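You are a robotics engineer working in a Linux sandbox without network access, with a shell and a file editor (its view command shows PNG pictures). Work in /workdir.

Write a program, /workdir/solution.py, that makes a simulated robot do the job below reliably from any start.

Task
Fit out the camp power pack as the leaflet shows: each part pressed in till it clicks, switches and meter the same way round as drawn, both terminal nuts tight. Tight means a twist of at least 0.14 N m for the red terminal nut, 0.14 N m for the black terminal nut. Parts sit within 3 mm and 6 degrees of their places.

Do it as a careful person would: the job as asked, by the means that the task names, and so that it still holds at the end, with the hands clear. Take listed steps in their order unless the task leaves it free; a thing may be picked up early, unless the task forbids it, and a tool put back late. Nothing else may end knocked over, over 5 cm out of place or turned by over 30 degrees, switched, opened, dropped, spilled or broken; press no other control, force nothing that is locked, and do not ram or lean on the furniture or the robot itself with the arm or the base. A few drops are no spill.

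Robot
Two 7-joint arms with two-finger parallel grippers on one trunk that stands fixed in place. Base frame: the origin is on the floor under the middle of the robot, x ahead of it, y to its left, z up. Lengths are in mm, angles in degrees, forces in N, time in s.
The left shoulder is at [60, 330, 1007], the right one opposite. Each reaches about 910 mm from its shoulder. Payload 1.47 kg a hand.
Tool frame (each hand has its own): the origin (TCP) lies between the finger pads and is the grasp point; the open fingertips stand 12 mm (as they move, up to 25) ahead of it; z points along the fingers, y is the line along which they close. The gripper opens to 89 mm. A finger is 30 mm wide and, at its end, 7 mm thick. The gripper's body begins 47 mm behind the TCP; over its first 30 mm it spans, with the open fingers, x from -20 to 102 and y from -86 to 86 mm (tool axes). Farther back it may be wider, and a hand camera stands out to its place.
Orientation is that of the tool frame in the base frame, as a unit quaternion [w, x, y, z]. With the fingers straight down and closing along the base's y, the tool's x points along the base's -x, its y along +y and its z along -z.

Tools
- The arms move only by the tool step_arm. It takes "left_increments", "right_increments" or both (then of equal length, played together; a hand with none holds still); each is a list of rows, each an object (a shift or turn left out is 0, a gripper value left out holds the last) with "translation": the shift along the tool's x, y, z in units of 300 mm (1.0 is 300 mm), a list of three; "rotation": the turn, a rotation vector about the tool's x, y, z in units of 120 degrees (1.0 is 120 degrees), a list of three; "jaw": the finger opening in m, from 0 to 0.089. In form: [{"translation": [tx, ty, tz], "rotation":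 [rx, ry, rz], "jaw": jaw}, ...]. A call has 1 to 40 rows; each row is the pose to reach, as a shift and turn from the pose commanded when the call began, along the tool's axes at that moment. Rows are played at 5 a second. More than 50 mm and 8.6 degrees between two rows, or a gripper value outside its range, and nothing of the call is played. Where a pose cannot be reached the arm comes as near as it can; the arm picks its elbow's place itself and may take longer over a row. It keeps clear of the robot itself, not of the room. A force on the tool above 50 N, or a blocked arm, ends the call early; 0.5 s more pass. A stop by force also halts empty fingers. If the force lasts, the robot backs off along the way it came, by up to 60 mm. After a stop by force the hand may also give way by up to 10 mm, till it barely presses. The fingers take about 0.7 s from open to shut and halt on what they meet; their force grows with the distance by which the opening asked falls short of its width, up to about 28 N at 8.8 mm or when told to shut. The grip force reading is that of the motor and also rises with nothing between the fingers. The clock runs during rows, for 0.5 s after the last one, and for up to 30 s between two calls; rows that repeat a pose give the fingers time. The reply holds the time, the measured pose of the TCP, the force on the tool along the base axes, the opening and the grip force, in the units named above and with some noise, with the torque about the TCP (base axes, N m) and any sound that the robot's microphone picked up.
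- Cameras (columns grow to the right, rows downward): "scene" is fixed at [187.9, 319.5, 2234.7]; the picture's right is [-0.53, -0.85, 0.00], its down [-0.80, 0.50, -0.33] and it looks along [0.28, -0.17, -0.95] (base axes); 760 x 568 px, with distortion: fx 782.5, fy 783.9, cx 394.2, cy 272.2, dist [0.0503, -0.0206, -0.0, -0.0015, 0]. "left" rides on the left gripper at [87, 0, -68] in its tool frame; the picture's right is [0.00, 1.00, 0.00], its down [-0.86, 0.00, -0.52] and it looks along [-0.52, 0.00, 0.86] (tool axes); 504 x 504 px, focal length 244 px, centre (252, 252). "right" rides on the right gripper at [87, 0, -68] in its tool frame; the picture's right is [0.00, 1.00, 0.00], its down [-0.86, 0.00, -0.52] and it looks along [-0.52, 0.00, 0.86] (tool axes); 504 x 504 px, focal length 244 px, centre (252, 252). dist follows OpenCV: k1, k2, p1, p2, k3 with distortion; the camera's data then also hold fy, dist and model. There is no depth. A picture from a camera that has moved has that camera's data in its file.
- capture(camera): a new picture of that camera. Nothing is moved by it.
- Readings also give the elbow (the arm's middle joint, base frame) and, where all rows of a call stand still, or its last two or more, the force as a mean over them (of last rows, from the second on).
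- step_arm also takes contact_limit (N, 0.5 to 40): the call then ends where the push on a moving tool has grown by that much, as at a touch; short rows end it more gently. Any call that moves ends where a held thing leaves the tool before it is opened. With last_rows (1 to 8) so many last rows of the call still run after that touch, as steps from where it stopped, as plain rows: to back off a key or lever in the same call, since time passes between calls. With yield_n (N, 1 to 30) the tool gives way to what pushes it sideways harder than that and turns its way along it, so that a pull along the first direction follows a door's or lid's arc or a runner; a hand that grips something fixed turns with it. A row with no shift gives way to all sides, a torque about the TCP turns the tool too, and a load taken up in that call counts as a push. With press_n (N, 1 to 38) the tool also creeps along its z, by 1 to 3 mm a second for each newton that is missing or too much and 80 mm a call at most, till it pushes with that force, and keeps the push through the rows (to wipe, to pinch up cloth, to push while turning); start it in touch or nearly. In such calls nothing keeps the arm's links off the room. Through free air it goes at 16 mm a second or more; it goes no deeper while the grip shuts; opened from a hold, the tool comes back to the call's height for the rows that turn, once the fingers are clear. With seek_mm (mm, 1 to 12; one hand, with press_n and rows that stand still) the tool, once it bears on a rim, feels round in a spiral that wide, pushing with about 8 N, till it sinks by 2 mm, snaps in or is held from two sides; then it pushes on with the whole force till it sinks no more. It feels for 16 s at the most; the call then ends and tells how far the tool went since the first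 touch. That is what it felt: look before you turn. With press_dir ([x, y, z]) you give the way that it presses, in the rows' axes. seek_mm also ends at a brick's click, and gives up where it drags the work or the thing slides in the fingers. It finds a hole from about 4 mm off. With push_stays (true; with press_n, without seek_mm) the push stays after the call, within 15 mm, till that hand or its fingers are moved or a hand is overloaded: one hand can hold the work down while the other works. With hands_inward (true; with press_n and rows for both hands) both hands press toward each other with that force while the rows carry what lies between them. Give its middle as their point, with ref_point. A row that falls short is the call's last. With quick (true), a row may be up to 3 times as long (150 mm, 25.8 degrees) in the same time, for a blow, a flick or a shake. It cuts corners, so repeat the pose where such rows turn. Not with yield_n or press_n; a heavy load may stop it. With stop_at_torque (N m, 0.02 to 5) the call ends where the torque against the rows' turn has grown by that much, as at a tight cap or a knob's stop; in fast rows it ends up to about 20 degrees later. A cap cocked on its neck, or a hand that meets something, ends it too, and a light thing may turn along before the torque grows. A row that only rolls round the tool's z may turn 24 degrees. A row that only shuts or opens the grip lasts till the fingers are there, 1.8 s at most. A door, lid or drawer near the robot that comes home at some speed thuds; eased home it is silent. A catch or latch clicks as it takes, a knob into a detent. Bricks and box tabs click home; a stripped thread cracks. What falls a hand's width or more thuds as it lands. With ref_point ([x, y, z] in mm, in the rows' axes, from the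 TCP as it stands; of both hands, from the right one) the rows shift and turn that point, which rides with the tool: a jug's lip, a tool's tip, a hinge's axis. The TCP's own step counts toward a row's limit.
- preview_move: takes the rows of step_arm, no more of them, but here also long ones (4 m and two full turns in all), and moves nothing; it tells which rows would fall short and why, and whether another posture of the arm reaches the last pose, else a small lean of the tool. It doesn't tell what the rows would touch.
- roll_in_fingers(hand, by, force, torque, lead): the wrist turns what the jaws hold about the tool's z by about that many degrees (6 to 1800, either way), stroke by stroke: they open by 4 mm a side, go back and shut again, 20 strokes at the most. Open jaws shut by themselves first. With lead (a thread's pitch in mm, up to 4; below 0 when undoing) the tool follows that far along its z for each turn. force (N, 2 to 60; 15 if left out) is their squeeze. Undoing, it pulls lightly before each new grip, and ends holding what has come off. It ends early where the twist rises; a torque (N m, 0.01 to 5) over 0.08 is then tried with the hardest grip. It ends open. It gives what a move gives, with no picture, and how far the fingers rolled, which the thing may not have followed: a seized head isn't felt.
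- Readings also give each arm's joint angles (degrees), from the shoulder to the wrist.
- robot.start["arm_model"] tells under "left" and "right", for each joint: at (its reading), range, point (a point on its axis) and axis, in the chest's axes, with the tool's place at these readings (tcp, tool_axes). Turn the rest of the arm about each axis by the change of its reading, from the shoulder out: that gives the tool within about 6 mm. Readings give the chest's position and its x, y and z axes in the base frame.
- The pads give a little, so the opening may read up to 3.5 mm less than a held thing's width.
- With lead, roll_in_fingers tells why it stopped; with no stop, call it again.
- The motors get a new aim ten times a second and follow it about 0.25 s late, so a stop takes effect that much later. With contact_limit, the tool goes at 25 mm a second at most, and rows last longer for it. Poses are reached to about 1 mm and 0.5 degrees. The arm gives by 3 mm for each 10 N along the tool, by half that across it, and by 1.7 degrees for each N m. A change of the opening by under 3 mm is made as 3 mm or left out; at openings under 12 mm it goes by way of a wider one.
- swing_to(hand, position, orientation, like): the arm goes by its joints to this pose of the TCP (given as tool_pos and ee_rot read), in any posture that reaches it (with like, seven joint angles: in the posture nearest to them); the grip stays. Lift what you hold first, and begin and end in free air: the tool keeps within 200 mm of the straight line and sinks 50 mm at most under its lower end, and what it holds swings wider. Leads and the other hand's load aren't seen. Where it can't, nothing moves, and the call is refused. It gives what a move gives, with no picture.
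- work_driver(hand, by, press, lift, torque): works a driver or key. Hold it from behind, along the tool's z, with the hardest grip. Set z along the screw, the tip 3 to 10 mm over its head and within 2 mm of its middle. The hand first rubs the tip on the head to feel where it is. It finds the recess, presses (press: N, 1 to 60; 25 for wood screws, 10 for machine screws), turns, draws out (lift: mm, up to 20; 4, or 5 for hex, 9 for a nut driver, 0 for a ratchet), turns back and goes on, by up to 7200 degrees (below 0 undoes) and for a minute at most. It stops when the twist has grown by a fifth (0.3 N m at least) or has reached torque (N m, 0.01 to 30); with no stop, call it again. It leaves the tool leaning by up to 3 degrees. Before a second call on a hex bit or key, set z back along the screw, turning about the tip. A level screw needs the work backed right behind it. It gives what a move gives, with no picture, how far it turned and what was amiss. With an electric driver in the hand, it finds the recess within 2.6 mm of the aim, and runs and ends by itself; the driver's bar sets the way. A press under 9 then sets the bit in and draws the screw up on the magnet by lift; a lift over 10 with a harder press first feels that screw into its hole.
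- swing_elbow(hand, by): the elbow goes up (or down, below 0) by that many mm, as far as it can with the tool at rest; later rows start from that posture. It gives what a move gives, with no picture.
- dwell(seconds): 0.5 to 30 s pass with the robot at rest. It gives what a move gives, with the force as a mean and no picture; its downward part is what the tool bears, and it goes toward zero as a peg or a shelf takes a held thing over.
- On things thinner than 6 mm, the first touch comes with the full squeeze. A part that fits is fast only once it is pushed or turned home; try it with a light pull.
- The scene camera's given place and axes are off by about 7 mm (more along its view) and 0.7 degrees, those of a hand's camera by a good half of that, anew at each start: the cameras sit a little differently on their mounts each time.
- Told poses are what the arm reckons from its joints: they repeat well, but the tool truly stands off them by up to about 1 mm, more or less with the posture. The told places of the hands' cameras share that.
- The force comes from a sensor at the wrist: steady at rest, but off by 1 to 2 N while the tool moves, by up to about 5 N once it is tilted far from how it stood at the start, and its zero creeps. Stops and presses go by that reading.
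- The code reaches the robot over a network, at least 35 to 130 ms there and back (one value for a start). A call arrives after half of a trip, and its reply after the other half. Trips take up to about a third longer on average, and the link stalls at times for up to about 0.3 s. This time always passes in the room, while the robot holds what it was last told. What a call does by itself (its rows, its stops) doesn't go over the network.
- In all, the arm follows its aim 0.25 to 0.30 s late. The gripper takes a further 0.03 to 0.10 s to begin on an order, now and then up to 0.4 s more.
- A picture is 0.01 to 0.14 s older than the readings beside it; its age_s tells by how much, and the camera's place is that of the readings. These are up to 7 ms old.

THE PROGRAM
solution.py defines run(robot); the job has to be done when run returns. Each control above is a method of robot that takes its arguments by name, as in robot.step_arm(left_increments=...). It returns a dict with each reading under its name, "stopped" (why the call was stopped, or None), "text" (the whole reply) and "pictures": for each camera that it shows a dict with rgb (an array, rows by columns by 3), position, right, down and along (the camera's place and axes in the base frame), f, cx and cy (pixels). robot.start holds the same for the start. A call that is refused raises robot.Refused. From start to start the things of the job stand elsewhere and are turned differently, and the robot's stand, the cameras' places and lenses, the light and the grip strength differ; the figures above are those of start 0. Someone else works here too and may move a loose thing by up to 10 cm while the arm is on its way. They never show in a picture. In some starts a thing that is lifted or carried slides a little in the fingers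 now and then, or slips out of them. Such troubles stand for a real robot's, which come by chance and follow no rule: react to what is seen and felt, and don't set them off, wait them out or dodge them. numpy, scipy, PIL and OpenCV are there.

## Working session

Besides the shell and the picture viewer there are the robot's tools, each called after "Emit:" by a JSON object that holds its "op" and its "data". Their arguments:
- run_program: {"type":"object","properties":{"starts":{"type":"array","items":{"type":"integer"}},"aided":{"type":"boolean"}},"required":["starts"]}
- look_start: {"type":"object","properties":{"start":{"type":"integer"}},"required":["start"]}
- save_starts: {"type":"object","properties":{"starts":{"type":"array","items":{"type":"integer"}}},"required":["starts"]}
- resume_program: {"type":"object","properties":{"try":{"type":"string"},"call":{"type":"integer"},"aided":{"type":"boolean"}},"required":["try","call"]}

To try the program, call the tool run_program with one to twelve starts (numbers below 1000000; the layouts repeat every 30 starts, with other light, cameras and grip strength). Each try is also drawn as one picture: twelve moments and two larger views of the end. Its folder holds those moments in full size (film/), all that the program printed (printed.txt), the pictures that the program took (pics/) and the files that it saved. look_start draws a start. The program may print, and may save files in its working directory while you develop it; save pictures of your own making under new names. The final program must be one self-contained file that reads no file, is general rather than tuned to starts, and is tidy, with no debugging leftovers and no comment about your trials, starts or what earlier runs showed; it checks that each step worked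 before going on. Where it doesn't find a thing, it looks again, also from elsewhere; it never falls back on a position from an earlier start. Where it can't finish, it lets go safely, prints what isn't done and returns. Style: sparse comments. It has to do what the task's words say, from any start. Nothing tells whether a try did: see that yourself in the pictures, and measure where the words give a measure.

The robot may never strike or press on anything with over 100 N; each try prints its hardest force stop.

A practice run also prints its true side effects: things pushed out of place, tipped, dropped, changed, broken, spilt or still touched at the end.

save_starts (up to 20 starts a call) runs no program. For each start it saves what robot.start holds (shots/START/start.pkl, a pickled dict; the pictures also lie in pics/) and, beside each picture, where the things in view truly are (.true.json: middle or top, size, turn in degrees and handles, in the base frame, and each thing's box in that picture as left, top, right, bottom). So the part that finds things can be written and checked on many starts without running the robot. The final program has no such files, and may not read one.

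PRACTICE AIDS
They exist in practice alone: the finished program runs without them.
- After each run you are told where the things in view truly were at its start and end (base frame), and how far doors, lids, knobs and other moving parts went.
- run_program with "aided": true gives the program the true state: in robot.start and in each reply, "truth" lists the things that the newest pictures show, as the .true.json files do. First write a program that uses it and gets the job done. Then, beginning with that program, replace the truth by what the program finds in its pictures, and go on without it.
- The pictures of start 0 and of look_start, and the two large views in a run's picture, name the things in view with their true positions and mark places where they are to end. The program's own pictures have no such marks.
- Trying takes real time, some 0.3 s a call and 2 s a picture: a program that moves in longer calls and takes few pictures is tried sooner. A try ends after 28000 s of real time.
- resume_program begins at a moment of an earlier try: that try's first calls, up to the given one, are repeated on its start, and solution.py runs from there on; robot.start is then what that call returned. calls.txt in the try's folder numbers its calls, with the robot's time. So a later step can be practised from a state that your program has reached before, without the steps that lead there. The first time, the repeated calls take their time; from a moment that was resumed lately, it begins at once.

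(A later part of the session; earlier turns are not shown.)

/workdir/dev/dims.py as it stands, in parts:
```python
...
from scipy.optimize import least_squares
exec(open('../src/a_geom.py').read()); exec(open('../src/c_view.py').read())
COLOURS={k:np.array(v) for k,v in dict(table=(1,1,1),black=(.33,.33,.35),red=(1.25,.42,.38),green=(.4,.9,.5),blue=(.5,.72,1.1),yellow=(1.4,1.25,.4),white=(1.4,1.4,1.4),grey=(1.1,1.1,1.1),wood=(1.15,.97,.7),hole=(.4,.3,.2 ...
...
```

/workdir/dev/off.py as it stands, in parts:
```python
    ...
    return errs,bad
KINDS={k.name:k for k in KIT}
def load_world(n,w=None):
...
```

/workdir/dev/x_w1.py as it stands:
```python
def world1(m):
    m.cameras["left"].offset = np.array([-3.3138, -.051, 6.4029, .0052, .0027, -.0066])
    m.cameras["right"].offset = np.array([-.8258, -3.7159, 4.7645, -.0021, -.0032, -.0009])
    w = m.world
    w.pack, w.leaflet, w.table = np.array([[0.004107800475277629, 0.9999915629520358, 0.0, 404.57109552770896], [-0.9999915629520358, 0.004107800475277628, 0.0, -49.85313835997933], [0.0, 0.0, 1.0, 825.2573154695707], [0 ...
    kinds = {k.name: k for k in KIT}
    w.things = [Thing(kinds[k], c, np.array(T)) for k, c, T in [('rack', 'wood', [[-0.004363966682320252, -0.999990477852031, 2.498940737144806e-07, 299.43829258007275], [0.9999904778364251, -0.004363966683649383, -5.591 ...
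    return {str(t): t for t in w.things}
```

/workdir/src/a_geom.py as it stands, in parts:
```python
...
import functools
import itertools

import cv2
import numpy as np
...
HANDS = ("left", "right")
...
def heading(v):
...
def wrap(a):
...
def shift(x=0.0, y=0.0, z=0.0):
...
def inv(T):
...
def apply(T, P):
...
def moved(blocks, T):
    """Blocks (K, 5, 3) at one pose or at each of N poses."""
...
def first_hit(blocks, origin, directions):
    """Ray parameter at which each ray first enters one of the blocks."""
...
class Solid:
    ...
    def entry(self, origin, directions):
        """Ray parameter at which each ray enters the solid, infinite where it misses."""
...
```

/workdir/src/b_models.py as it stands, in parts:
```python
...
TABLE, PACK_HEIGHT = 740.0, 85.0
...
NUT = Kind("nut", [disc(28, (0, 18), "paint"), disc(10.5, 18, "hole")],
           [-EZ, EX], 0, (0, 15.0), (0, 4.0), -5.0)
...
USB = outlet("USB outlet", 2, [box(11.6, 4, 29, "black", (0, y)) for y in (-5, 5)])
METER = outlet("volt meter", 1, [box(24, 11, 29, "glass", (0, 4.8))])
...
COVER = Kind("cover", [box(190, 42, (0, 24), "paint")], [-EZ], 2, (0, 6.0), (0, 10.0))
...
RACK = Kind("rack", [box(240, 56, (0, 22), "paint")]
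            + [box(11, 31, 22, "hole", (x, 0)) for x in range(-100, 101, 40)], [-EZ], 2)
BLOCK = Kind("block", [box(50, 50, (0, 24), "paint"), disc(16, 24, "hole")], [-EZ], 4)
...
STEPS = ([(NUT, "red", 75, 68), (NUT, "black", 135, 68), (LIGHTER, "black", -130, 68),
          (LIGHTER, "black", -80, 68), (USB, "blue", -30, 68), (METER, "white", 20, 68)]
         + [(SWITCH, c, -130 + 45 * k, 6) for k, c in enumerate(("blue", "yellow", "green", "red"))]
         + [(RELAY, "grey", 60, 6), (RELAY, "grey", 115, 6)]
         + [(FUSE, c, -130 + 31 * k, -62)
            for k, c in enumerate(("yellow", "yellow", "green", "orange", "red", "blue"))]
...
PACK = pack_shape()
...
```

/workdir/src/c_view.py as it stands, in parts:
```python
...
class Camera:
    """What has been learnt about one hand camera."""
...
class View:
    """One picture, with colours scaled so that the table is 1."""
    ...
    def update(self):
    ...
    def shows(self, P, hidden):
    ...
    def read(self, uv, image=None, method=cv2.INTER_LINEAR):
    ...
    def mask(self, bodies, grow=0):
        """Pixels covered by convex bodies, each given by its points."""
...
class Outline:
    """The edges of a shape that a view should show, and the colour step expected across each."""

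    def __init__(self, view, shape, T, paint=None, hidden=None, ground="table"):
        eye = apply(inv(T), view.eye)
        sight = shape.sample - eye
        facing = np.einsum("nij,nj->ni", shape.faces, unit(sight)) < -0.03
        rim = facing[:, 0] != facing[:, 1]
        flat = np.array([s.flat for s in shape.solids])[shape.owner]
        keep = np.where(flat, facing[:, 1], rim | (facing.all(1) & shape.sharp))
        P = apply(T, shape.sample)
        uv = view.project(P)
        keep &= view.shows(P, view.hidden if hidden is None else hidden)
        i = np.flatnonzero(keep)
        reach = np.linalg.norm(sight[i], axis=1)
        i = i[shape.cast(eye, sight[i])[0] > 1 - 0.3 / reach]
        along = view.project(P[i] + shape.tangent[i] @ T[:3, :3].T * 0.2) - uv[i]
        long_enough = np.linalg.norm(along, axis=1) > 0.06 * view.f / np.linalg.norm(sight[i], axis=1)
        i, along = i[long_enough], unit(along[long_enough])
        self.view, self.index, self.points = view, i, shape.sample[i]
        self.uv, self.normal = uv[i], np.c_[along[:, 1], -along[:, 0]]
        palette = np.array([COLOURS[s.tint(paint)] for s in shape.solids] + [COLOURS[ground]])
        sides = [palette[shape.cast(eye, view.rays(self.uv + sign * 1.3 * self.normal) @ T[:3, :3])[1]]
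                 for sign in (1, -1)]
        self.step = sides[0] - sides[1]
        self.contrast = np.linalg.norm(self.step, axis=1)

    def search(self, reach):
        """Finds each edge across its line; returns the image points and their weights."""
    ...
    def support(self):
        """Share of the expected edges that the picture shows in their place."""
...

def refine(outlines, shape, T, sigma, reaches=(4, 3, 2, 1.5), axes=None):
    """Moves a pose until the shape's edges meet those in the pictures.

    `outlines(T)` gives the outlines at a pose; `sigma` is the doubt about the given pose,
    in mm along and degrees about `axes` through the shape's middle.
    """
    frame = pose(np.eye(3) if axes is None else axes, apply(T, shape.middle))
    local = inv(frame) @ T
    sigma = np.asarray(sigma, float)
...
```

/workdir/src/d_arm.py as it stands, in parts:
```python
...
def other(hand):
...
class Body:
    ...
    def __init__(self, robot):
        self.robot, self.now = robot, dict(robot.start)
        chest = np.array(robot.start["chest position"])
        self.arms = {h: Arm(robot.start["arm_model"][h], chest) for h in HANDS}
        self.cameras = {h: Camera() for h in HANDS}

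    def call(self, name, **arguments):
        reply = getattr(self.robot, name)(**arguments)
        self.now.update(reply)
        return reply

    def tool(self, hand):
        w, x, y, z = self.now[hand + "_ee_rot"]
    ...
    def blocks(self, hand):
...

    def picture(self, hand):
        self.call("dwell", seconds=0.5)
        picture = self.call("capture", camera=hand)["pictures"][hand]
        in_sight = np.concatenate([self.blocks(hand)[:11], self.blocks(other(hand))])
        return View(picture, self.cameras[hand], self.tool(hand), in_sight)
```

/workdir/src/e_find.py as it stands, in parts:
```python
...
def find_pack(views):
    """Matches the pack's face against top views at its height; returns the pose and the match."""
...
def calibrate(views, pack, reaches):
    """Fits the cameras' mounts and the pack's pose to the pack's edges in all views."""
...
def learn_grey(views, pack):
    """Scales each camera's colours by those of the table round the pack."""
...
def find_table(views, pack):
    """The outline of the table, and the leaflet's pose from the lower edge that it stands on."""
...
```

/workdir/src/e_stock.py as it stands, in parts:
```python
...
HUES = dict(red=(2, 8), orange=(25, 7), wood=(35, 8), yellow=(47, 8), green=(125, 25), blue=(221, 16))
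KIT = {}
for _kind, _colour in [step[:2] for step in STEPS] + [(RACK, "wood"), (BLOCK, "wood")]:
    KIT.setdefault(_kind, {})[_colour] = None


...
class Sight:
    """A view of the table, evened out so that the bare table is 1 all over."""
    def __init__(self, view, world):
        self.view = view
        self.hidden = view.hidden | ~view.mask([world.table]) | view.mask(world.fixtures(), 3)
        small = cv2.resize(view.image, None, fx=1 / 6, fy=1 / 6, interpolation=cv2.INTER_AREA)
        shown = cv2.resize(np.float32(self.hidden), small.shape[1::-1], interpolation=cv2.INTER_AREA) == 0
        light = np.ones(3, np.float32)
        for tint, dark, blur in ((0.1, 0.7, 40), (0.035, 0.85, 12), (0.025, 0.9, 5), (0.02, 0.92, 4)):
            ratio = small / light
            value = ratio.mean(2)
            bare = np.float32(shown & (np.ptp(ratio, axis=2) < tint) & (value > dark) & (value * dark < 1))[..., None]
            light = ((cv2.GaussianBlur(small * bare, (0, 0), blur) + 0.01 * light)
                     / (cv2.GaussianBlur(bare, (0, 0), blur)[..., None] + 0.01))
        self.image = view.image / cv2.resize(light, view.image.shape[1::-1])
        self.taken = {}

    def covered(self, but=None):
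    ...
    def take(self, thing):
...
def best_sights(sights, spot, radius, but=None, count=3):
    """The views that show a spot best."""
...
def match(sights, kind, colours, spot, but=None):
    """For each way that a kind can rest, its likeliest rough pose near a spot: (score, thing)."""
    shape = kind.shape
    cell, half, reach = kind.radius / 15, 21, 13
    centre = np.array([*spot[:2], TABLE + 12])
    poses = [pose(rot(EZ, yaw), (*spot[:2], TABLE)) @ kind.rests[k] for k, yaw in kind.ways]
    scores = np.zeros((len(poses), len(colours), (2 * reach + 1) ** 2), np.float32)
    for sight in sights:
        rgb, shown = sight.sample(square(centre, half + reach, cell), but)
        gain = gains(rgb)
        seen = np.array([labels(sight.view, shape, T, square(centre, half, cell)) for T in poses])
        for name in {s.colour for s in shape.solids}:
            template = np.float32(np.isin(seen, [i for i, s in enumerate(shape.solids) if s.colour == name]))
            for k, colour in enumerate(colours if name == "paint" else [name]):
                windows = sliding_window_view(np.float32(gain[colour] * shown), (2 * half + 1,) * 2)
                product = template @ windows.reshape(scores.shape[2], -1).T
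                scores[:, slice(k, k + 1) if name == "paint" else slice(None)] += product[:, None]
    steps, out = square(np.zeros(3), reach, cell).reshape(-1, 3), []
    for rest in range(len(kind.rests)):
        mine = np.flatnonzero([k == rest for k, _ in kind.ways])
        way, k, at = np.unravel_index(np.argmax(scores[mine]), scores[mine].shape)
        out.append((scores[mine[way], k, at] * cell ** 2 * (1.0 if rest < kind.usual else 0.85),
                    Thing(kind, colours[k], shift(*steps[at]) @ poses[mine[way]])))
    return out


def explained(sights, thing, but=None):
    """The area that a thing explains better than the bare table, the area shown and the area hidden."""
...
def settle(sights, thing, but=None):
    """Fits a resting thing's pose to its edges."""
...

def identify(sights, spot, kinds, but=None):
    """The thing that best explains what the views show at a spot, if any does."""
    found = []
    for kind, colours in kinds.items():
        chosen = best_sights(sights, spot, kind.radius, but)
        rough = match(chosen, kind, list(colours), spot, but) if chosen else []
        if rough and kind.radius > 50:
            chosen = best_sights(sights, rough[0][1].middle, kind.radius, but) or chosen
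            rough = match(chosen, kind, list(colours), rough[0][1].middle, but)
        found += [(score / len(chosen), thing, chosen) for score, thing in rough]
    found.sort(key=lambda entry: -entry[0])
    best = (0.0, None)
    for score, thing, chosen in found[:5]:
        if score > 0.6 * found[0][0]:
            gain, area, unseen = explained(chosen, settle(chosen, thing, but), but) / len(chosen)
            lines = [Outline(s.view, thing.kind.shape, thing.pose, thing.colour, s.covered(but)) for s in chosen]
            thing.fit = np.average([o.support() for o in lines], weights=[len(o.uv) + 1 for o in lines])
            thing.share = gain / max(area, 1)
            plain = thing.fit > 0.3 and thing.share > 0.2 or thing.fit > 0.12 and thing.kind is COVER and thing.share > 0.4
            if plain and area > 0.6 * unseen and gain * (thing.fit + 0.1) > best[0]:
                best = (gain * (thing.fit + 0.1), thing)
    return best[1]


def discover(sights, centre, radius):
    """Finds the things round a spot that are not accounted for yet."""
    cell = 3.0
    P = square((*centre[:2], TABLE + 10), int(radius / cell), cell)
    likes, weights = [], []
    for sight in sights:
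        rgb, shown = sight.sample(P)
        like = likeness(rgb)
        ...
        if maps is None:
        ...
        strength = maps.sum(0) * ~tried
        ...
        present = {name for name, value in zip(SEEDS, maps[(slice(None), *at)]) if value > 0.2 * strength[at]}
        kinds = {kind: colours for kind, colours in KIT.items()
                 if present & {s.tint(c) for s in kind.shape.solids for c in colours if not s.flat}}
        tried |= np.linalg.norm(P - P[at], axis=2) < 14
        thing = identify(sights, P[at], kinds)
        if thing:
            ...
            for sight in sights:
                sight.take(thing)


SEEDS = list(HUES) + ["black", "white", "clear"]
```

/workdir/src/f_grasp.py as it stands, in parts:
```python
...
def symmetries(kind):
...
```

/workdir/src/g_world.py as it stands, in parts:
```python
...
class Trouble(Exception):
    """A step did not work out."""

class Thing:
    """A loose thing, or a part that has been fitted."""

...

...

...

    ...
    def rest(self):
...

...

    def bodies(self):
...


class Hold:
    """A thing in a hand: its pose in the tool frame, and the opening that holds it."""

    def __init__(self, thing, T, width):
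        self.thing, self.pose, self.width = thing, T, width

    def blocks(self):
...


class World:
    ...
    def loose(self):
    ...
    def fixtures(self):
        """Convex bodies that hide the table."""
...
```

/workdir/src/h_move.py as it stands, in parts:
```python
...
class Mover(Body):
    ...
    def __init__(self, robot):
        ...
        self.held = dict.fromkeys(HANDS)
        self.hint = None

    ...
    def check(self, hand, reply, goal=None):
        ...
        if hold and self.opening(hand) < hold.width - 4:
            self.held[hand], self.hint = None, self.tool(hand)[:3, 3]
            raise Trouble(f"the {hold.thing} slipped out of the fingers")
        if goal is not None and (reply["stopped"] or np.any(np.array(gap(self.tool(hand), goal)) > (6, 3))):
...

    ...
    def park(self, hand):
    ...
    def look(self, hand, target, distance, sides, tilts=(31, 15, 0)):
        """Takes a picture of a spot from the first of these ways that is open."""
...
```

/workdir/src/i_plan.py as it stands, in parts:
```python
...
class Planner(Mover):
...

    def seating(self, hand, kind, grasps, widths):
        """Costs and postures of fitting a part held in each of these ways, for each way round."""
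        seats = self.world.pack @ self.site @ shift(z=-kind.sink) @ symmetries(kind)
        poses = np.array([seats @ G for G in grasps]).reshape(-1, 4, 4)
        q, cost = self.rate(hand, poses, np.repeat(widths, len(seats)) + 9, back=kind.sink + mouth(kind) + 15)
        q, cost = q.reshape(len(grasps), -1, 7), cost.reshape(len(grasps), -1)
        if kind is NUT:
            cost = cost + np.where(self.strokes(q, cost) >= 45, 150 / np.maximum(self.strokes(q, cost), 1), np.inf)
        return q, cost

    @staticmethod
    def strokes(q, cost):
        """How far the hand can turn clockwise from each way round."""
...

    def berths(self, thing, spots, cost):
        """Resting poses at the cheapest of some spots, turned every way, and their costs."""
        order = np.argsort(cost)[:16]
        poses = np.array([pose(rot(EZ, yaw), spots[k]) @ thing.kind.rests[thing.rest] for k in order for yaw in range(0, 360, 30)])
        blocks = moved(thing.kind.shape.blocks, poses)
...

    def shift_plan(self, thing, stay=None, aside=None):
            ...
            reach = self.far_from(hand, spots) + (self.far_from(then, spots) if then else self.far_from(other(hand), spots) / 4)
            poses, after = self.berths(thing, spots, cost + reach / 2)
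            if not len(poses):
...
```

```bash
cd /workdir; python - <<'E'
import re
def sub(f,a,b,n=1):
    s=open(f).read(); assert s.count(a)>=1,(f,a); assert n!=1 or s.count(a)==1,(f,a,s.count(a)); open(f,'w').write(s.replace(a,b))
f='src/c_view.py'
sub(f,'''    """The edges of a shape that a view should show, and the colour step expected across each."""

    def __init__(self, view, shape, T, paint=None, hidden=None, ground="table"):
''','''    """The edges of a shape that a view should show, and the colour step expected across each.

    Edges are left out where the mask `hidden` covers them, or blocks in `screens` stand before them.
    """

    def __init__(self, view, shape, T, paint=None, hidden=None, ground="table", screens=None):
''')
sub(f,'''        keep &= view.shows(P, view.hidden if hidden is None else hidden)
        i = np.flatnonzero(keep)
''','''        if screens is None:
            keep &= view.shows(P, view.hidden if hidden is None else hidden)
        else:
            keep &= view.shows(P, np.zeros_like(view.hidden))
            keep[keep] = first_hit(screens, view.eye, P[keep] - view.eye) > 1
        i = np.flatnonzero(keep)
''')
sub(f,'''def refine(outlines''','''def support(outlines):
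    return float(np.average([o.support() for o in outlines], weights=[len(o.uv) + 1 for o in outlines]))


def refine(outlines''')
f='src/d_arm.py'
sub(f,'''        self.cameras = {h: Camera() for h in HANDS}

    def call(self, name, **arguments):
        reply = getattr(self.robot, name)(**arguments)
        self.now.update(reply)
''','''        self.cameras = {h: Camera() for h in HANDS}
        self.clicked = False

    def call(self, name, **arguments):
        reply = getattr(self.robot, name)(**arguments)
        self.now.update(reply)
        self.clicked |= bool(re.search(r"heard:.*(snap|click)", reply.get("text", "")))
''')
sub(f,'''    def picture(self, hand):
        self.call("dwell", seconds=0.5)
        picture = self.call("capture", camera=hand)["pictures"][hand]
        in_sight = np.concatenate([self.blocks(hand)[:11], self.blocks(other(hand))])
        return View(picture, self.cameras[hand], self.tool(hand), in_sight)
''','''    def view(self, hand, reply):
        in_sight = np.concatenate([self.blocks(hand)[:11], self.blocks(other(hand))])
        return View(reply["pictures"][hand], self.cameras[hand], self.tool(hand), in_sight)

    def picture(self, hand):
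        self.call("dwell", seconds=0.5)
        return self.view(hand, self.call("capture", camera=hand))
''')
sub('src/a_geom.py','import itertools\n','import itertools\nimport re\n')
f='src/e_stock.py'
sub(f,'''KIT = {}
for _kind, _colour in [step[:2] for step in STEPS] + [(RACK, "wood"), (BLOCK, "wood")]:
    KIT.setdefault(_kind, {})[_colour] = None
''','''SEEDS = list(HUES) + ["black", "white", "clear"]
STOCK = [step[:2] for step in STEPS] + [(RACK, "wood"), (BLOCK, "wood")]


def by_kind(pairs):
    return {kind: list(dict.fromkeys(c for k, c in pairs if k is kind)) for kind, _ in pairs}
''')
sub(f,'''

SEEDS = list(HUES) + ["black", "white", "clear"]
''' if False else '''                sight.take(thing)


SEEDS = list(HUES) + ["black", "white", "clear"]
''','''                sight.take(thing)
''')
sub(f,'''        self.hidden = view.hidden | ~view.mask([world.table]) | view.mask(world.fixtures(), 3)
''','''        self.hidden = view.hidden | ~view.mask([world.table]) | view.mask(world.fixtures(), 3)
''')
sub(f,'''        mine = np.flatnonzero([k == rest for k, _ in kind.ways])
        way, k, at = np.unravel_index(np.argmax(scores[mine]), scores[mine].shape)
        out.append((scores[mine[way], k, at] * cell ** 2 * (1.0 if rest < kind.usual else 0.85),
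                    Thing(kind, colours[k], shift(*steps[at]) @ poses[mine[way]])))
    return out
''','''        mine = [way for way, (k, _) in enumerate(kind.ways) if k == rest]
        for _ in range(2):
            if mine:
                way, k, at = np.unravel_index(np.argmax(scores[mine]), scores[mine].shape)
                out.append((scores[mine[way], k, at] * cell ** 2 * (1.0 if rest < kind.usual else 0.85),
                            Thing(kind, colours[k], shift(*steps[at]) @ poses[mine[way]])))
                mine = [w for w in mine if abs(wrap(kind.ways[w][1] - kind.ways[mine[way]][1])) > 20]
    return out
''')
sub(f,'''    """For each way that a kind can rest, its likeliest rough pose near a spot: (score, thing)."""''',
'''    """For each way that a kind can rest, its likeliest rough poses near a spot: (score, thing)."""''')
s=open(f).read()
a=s.index('def identify('); b=s.index('def discover(')
s=s[:a]+'''def worth(sights, thing, but=None):
    """Settles a thing's pose and tells how well the views bear it out; 0 if they do not."""
    gain, area, unseen = explained(sights, settle(sights, thing, but), but) / len(sights)
    thing.fit = support([Outline(s.view, thing.kind.shape, thing.pose, thing.colour, s.covered(but)) for s in sights])
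    thing.share = gain / max(area, 1)
    plain = thing.fit > 0.3 and thing.share > 0.2 or thing.fit > 0.12 and thing.kind is COVER and thing.share > 0.4
    return gain * (thing.fit + 0.1) if plain and area > 0.6 * unseen else 0.0


def identify(sights, spot, kinds, but=None):
    """The thing that best explains what the views show at a spot, if any does, and its worth."""
    found = []
    for kind, colours in kinds.items():
        chosen = best_sights(sights, spot, kind.radius, but)
        rough = match(chosen, kind, colours, spot, but) if chosen else []
        if rough and kind.radius > 50:
            chosen = best_sights(sights, rough[0][1].middle, kind.radius, but) or chosen
            rough = match(chosen, kind, colours, rough[0][1].middle, but)
        found += [(score / len(chosen), thing, chosen) for score, thing in rough]
    found.sort(key=lambda entry: -entry[0])
    rated = [(thing, worth(chosen, thing, but)) for score, thing, chosen in found[:7] if score > 0.6 * found[0][0]]
    return max([(None, 0.0)] + rated, key=lambda entry: entry[1])


'''+s[b:]
s=s.replace('def discover(sights, centre, radius):','def discover(sights, centre, radius, wanted):').replace('in KIT.items()','in wanted.items()').replace('thing = identify(sights, P[at], kinds)','thing = identify(sights, P[at], kinds)[0]')
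open(f,'w').write(s)
f='src/g_world.py'
sub(f,'''    """A thing in a hand: its pose in the tool frame, and the opening that holds it."""

    def __init__(self, thing, T, width):
        self.thing, self.pose, self.width = thing, T, width
''','''    """A thing in a hand: its pose in the tool frame, the opening that holds it, and how it would rest."""

    def __init__(self, thing, T, width, rest):
        self.thing, self.pose, self.width, self.rest = thing, T, width, rest
''')
f='src/i_plan.py'
sub(f,'''    def seating(self, hand, kind, grasps, widths):
        """Costs and postures of fitting a part held in each of these ways, for each way round."""
        seats = self.world.pack @ self.site @ shift(z=-kind.sink) @ symmetries(kind)
''','''    def seating(self, hand, kind, grasps, widths, short=0.0):
        """Postures and costs of fitting a part held in each of these ways, for each way round."""
        seats = self.world.pack @ self.site @ shift(z=short - kind.sink) @ symmetries(kind)
''')
sub(f,'''        if kind is NUT:
            cost = cost + np.where(self.strokes(q, cost) >= 45, 150 / np.maximum(self.strokes(q, cost), 1), np.inf)
        return q, cost
''','''        strokes = self.strokes(q, cost) if kind is NUT else np.full(cost.shape, np.inf)
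        return q, cost + np.where(strokes >= 45, 150 / np.maximum(strokes, 1), np.inf), strokes
''')
sub(f,'"""Postures and costs of fitting a part held in each of these ways, for each way round."""','"""Postures, costs and strokes for fitting a part held in each of these ways, each way round."""')
sub(f,'''    def berths(self, thing, spots, cost):''','''    def berths(self, thing, rest, spots, cost):''')
sub(f,'spots[k]) @ thing.kind.rests[thing.rest] for','spots[k]) @ rest for')
sub(f,'self.berths(thing, spots, cost + reach / 2)','self.berths(thing, thing.kind.rests[thing.rest], spots, cost + reach / 2)')
sub('dev/off.py','KINDS={k.name:k for k in KIT}','KINDS={k.name:k for k,_ in STOCK}')
sub('dev/x_w1.py','for k in KIT}','for k, _ in STOCK}')
E
cat dev/t_stock.py
cat > src/j_watch.py <<'E'


# ---------------------------------------------------------------- keeping watch

TABLE_SPOTS = ((70, 150, 350), (60, -190, 300), (280, -130, 300), (300, 110, 300), (510, 90, 300), (520, -130, 300))
SIDES = np.array([0, 25, -25, 50, -50, 90, -90, 180])


class Watcher(Planner):
    """Keeps what is known of the scene up to date."""

    def survey(self):
        world = self.world
        views = [self.view(hand, self.robot.start) for hand in HANDS]
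        for _ in range(3):
            self.spot_pack(views)
            close, wide = [], []
            for hand in HANDS[::-1]:
                self.park(other(hand))
                close += self.look_round_pack(hand)
                wide += self.look_over_table(hand)
            world.pack = calibrate(close, world.pack, (10, 7, 5, 3, 2, 1.5))
            if support([Outline(v, PACK, world.pack) for v in close]) > 0.4:
                break
            views = close
        else:
            raise Trouble("the pack does not look as expected")
        for view in wide:
            view.update()
        learn_grey(close + wide, world.pack)
        world.table, world.leaflet, _ = find_table(close + wide, world.pack)
        self.take_stock(close + wide)

    def spot_pack(self, views):
        """Finds the pack in these pictures, or else in new ones from above."""
        for y in (120, -120, 260, -260, None):
            pack, score = find_pack(views) if views else (None, 0.0)
            if score > 0.55:
                self.world.pack = calibrate(views, pack, (6, 4, 3))
                return
            if y is not None:
                hand = HANDS[y < 0]
                self.park(other(hand))
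                views = [v for v in [self.look(hand, np.array([540, y, TABLE]), 440, SIDES)] if v]
        raise Trouble("the pack is not to be seen")

    def look_round_pack(self, hand):
        pack, side = self.world.pack, -np.sign(self.arms[hand].shoulder[1])
        out = heading(pack[:3, 3] - self.arms[hand].shoulder)
        views = [self.look(hand, apply(pack, (side * x, y, 0)), distance, sides, tilts) for x, y, distance, sides, tilts in (
            (40, 60, 400, (heading(pack[:3, 1]), out), (31, 40)),
            (40, 0, 230, (out + 90, out + 60, out + 40), (31, 20, 10)),
            (40, 30, 250, (out + 150, out + 180), (0, -10, -20)),
            (60, -20, 170, (out - 90, out - 60, out - 40), (31, 20, 10)))]
        return [v for v in views if v]

    def look_over_table(self, hand, turn=0):
        pack, side = self.world.pack, -np.sign(self.arms[hand].shoulder[1])
        views = [self.look(hand, apply(pack, (side * x, y, -PACK_HEIGHT)), distance,
                           heading(pack[:3, 1]) + turn + SIDES, (31, 42, 18, 5)) for x, y, distance in TABLE_SPOTS]
        return [v for v in views if v]

    def take_stock(self, views):
        world = self.world
        world.things = [t for t in world.things if t.fitted]
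        world.things += discover([Sight(v, world) for v in views], apply(world.pack, (0, 100, 0)), 660, by_kind(self.missing()))

    def missing(self):
        """What the kit has and is not accounted for."""
        out = list(STOCK)
        for thing in self.world.things + [hold.thing for hold in self.held.values() if hold]:
            if (thing.kind, thing.colour) in out:
                out.remove((thing.kind, thing.colour))
        return out

    def review(self, views, centre, radius=130.0, target=None):
        """Brings the things round a spot up to date; returns those that the views bear out."""
        world, seen = self.world, []
        sights = [Sight(view, world) for view in views]
        for sight, thing in itertools.product(sights, world.loose()):
            sight.take(thing)
        for sight, hand in itertools.product(sights, HANDS):
            if self.held[hand]:
                sight.hidden |= sight.view.mask([apply(self.tool(hand) @ self.held[hand].pose, self.held[hand].thing.kind.shape.points)], 4)
        for thing in sorted(world.loose(), key=lambda t: t is target):
            if np.linalg.norm((thing.middle - centre)[:2]) < radius + thing.kind.radius / 2:
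                seen += [thing] * self.confirm(sights, thing, thing is target)
        wanted = {**by_kind([(t.kind, t.colour) for t in world.loose()]), **by_kind(self.missing())}
        for thing in discover(sights, centre, radius, wanted):
            twins = [t for t in world.loose() if (t.kind, t.colour) == (thing.kind, thing.colour) and t not in seen
                     and np.linalg.norm(t.middle - thing.middle) < 125]
            if (thing.kind, thing.colour) not in self.missing():
                if not twins or thing.fit < 0.45:
                    continue
                world.things.remove(twins[0])
            world.things.append(thing)
            seen.append(thing)
        return seen

    def confirm(self, sights, thing, closely):
        """Corrects a thing's pose, or forgets the thing if its place is bare; True if it was seen."""
        chosen = best_sights(sights, thing.middle, thing.kind.radius, thing)
        gain, area, unseen = explained(chosen, thing, thing)
        if area <= (0.6 if closely else 1.5) * unseen:
            return False
        best = Thing(thing.kind, thing.colour, thing.pose)
        value = worth(chosen, best, thing)
        if not value or best.fit < (0.7 if closely else 0.45):
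            rival, more = identify(sights, thing.middle, {thing.kind: [thing.colour]}, thing)
            if more > 1.15 * value:
                best, value = rival, more
        if value:
            thing.pose, thing.fit = best.pose, best.fit
        elif gain < -0.1 * area:
            self.world.things.remove(thing)
            self.hints.append(thing.middle)
        for sight in sights:
            del sight.taken[thing]
            if thing in self.world.things:
                sight.take(thing)
        return value > 0

    def look_at(self, spot, distance, radius, target=None):
        """Looks down on a spot from two sides and reviews what lies there."""
        hand = min(HANDS, key=lambda h: np.linalg.norm(spot - self.arms[h].shoulder) + 1000 * bool(self.held[h]))
        self.park(other(hand))
        spot = np.array([*spot[:2], TABLE])
        out = heading(spot - self.arms[hand].shoulder)
        views = [self.look(hand, spot, distance, out + turn + SIDES, tilts) for turn, tilts in ((0, (31, 42, 18)), (75, (10, 25)))]
        return self.review([v for v in views if v], spot, radius, target) if any(views) else []

    def candidates(self, kind, colour):
        """The loose parts of a kind and colour; if none is known, they are looked for."""
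        for sweeps in (0, 0, 0, 1, 2, None):
            found = [t for t in self.world.loose() if t.kind is kind and t.colour == colour]
            if found:
                return found
            if sweeps == 0 and self.hints:
                self.look_at(self.hints.pop(), 300, 240)
            elif sweeps:
                views = []
                for hand in HANDS:
                    self.park(other(hand))
                    views += self.look_over_table(hand, 70 * (sweeps - 1))
                self.take_stock(views)
        raise Lost(f"the {colour} {kind.name} is not to be seen")

    def sight_pack(self, view):
        """The pack's pose as a close view shows it."""
        world = self.world
        covering = [body for t in world.things if t.fitted for body in t.bodies()]
        covering += [apply(self.tool(h) @ hold.pose, hold.thing.kind.shape.points) for h, hold in self.held.items() if hold]
        hidden = view.hidden | view.mask(covering, 3)

        def outlines(T):
            return [Outline(view, PACK, T, hidden=hidden)]

        pack = refine(outlines, PACK, world.pack, (1, 1, 0.7, 0.02, 0.02, 0.2), (5, 3, 2, 1.5))
        return pack, support(outlines(pack))

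    def locate(self, hand, views, ground="table"):
        """Corrects where a part sits in the fingers; returns how well the views bear that out."""
        hold, tool = self.held[hand], self.tool(hand)
        thing, shape = hold.thing, hold.thing.kind.shape
        screens = np.concatenate([self.blocks(h)[:13] for h in HANDS] + [moved(PACK.blocks[:1], self.world.pack)])

        def outlines(T):
            return [Outline(view, shape, T, thing.colour, ground=ground, screens=screens) for view in views]

        def fitted(start, sigma, reaches):
            T = refine(outlines, shape, start, sigma, reaches, tool[:3, :3])
            return support(outlines(T)), T

        spin = 3.0 if thing.kind in (USB, METER) else 0.3
        score, best = fitted(tool @ hold.pose, (0.3, 0.15, 0.15, 0.2, 0.3, spin), (2.5, 2, 1.5))
        hold.pose = inv(tool) @ best
        return score
E
python - <<'E'
def sub(f,a,b):
    s=open(f).read(); assert s.count(a)==1,(f,a,s.count(a)); open(f,'w').write(s.replace(a,b))
sub('/workdir/src/g_world.py','''class Thing:''','''class Lost(Trouble):
    """A part cannot be found."""


class Thing:''')
sub('/workdir/src/h_move.py','self.hint = None','self.hints = []')
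sub('/workdir/src/h_move.py','''            self.held[hand], self.hint = None, self.tool(hand)[:3, 3]
''','''            self.held[hand] = None
            self.hints.append(self.tool(hand)[:3, 3])
''')
E
```

```text
from off import *
from collections import Counter
want=Counter([f'{c} {k.name}' for k,c,_,_ in STEPS]+['wood rack','wood block'])
for n in map(int,sys.argv[2:]):
    run=f'{sys.argv[1]}_start{n}'; b,vs=prepared(run); w=b.world; t=time.time()
    sights=[Sight(v,w) for v in vs]
    things=discover(sights,apply(w.pack,(0,100,0)),660); errs,bad=compare(things,n); got=Counter(map(str,things))
    print(n,f'{time.time()-t:.0f}s','missing',dict(want-got),'extra',dict(got-want),'bad',bad,'max %.1f mm %s, %.1f deg %s'%(max(errs)[0],max(errs)[2],*max((e[1],e[2]) for e in errs)),'lowfit',sorted((round(float(t.fit),2),str(t)) for t in things)[:2],'share',min((round(float(t.share),2),str(t)) for t in things),flush=True)
    pickle.dump(dict(pack=w.pack,leaflet=w.leaflet,table=w.table,things=[(t.kind.name,t.colour,t.pose,t.fit) for t in things]),open(f'/workdir/dev/worlds/{n%30}.pkl','wb'))Traceback (most recent call last):
  File "<stdin>", line 8, in <module>
  File "<stdin>", line 2, in sub
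AssertionError: ('/workdir/src/h_move.py', 'self.hint = None', 2)
```

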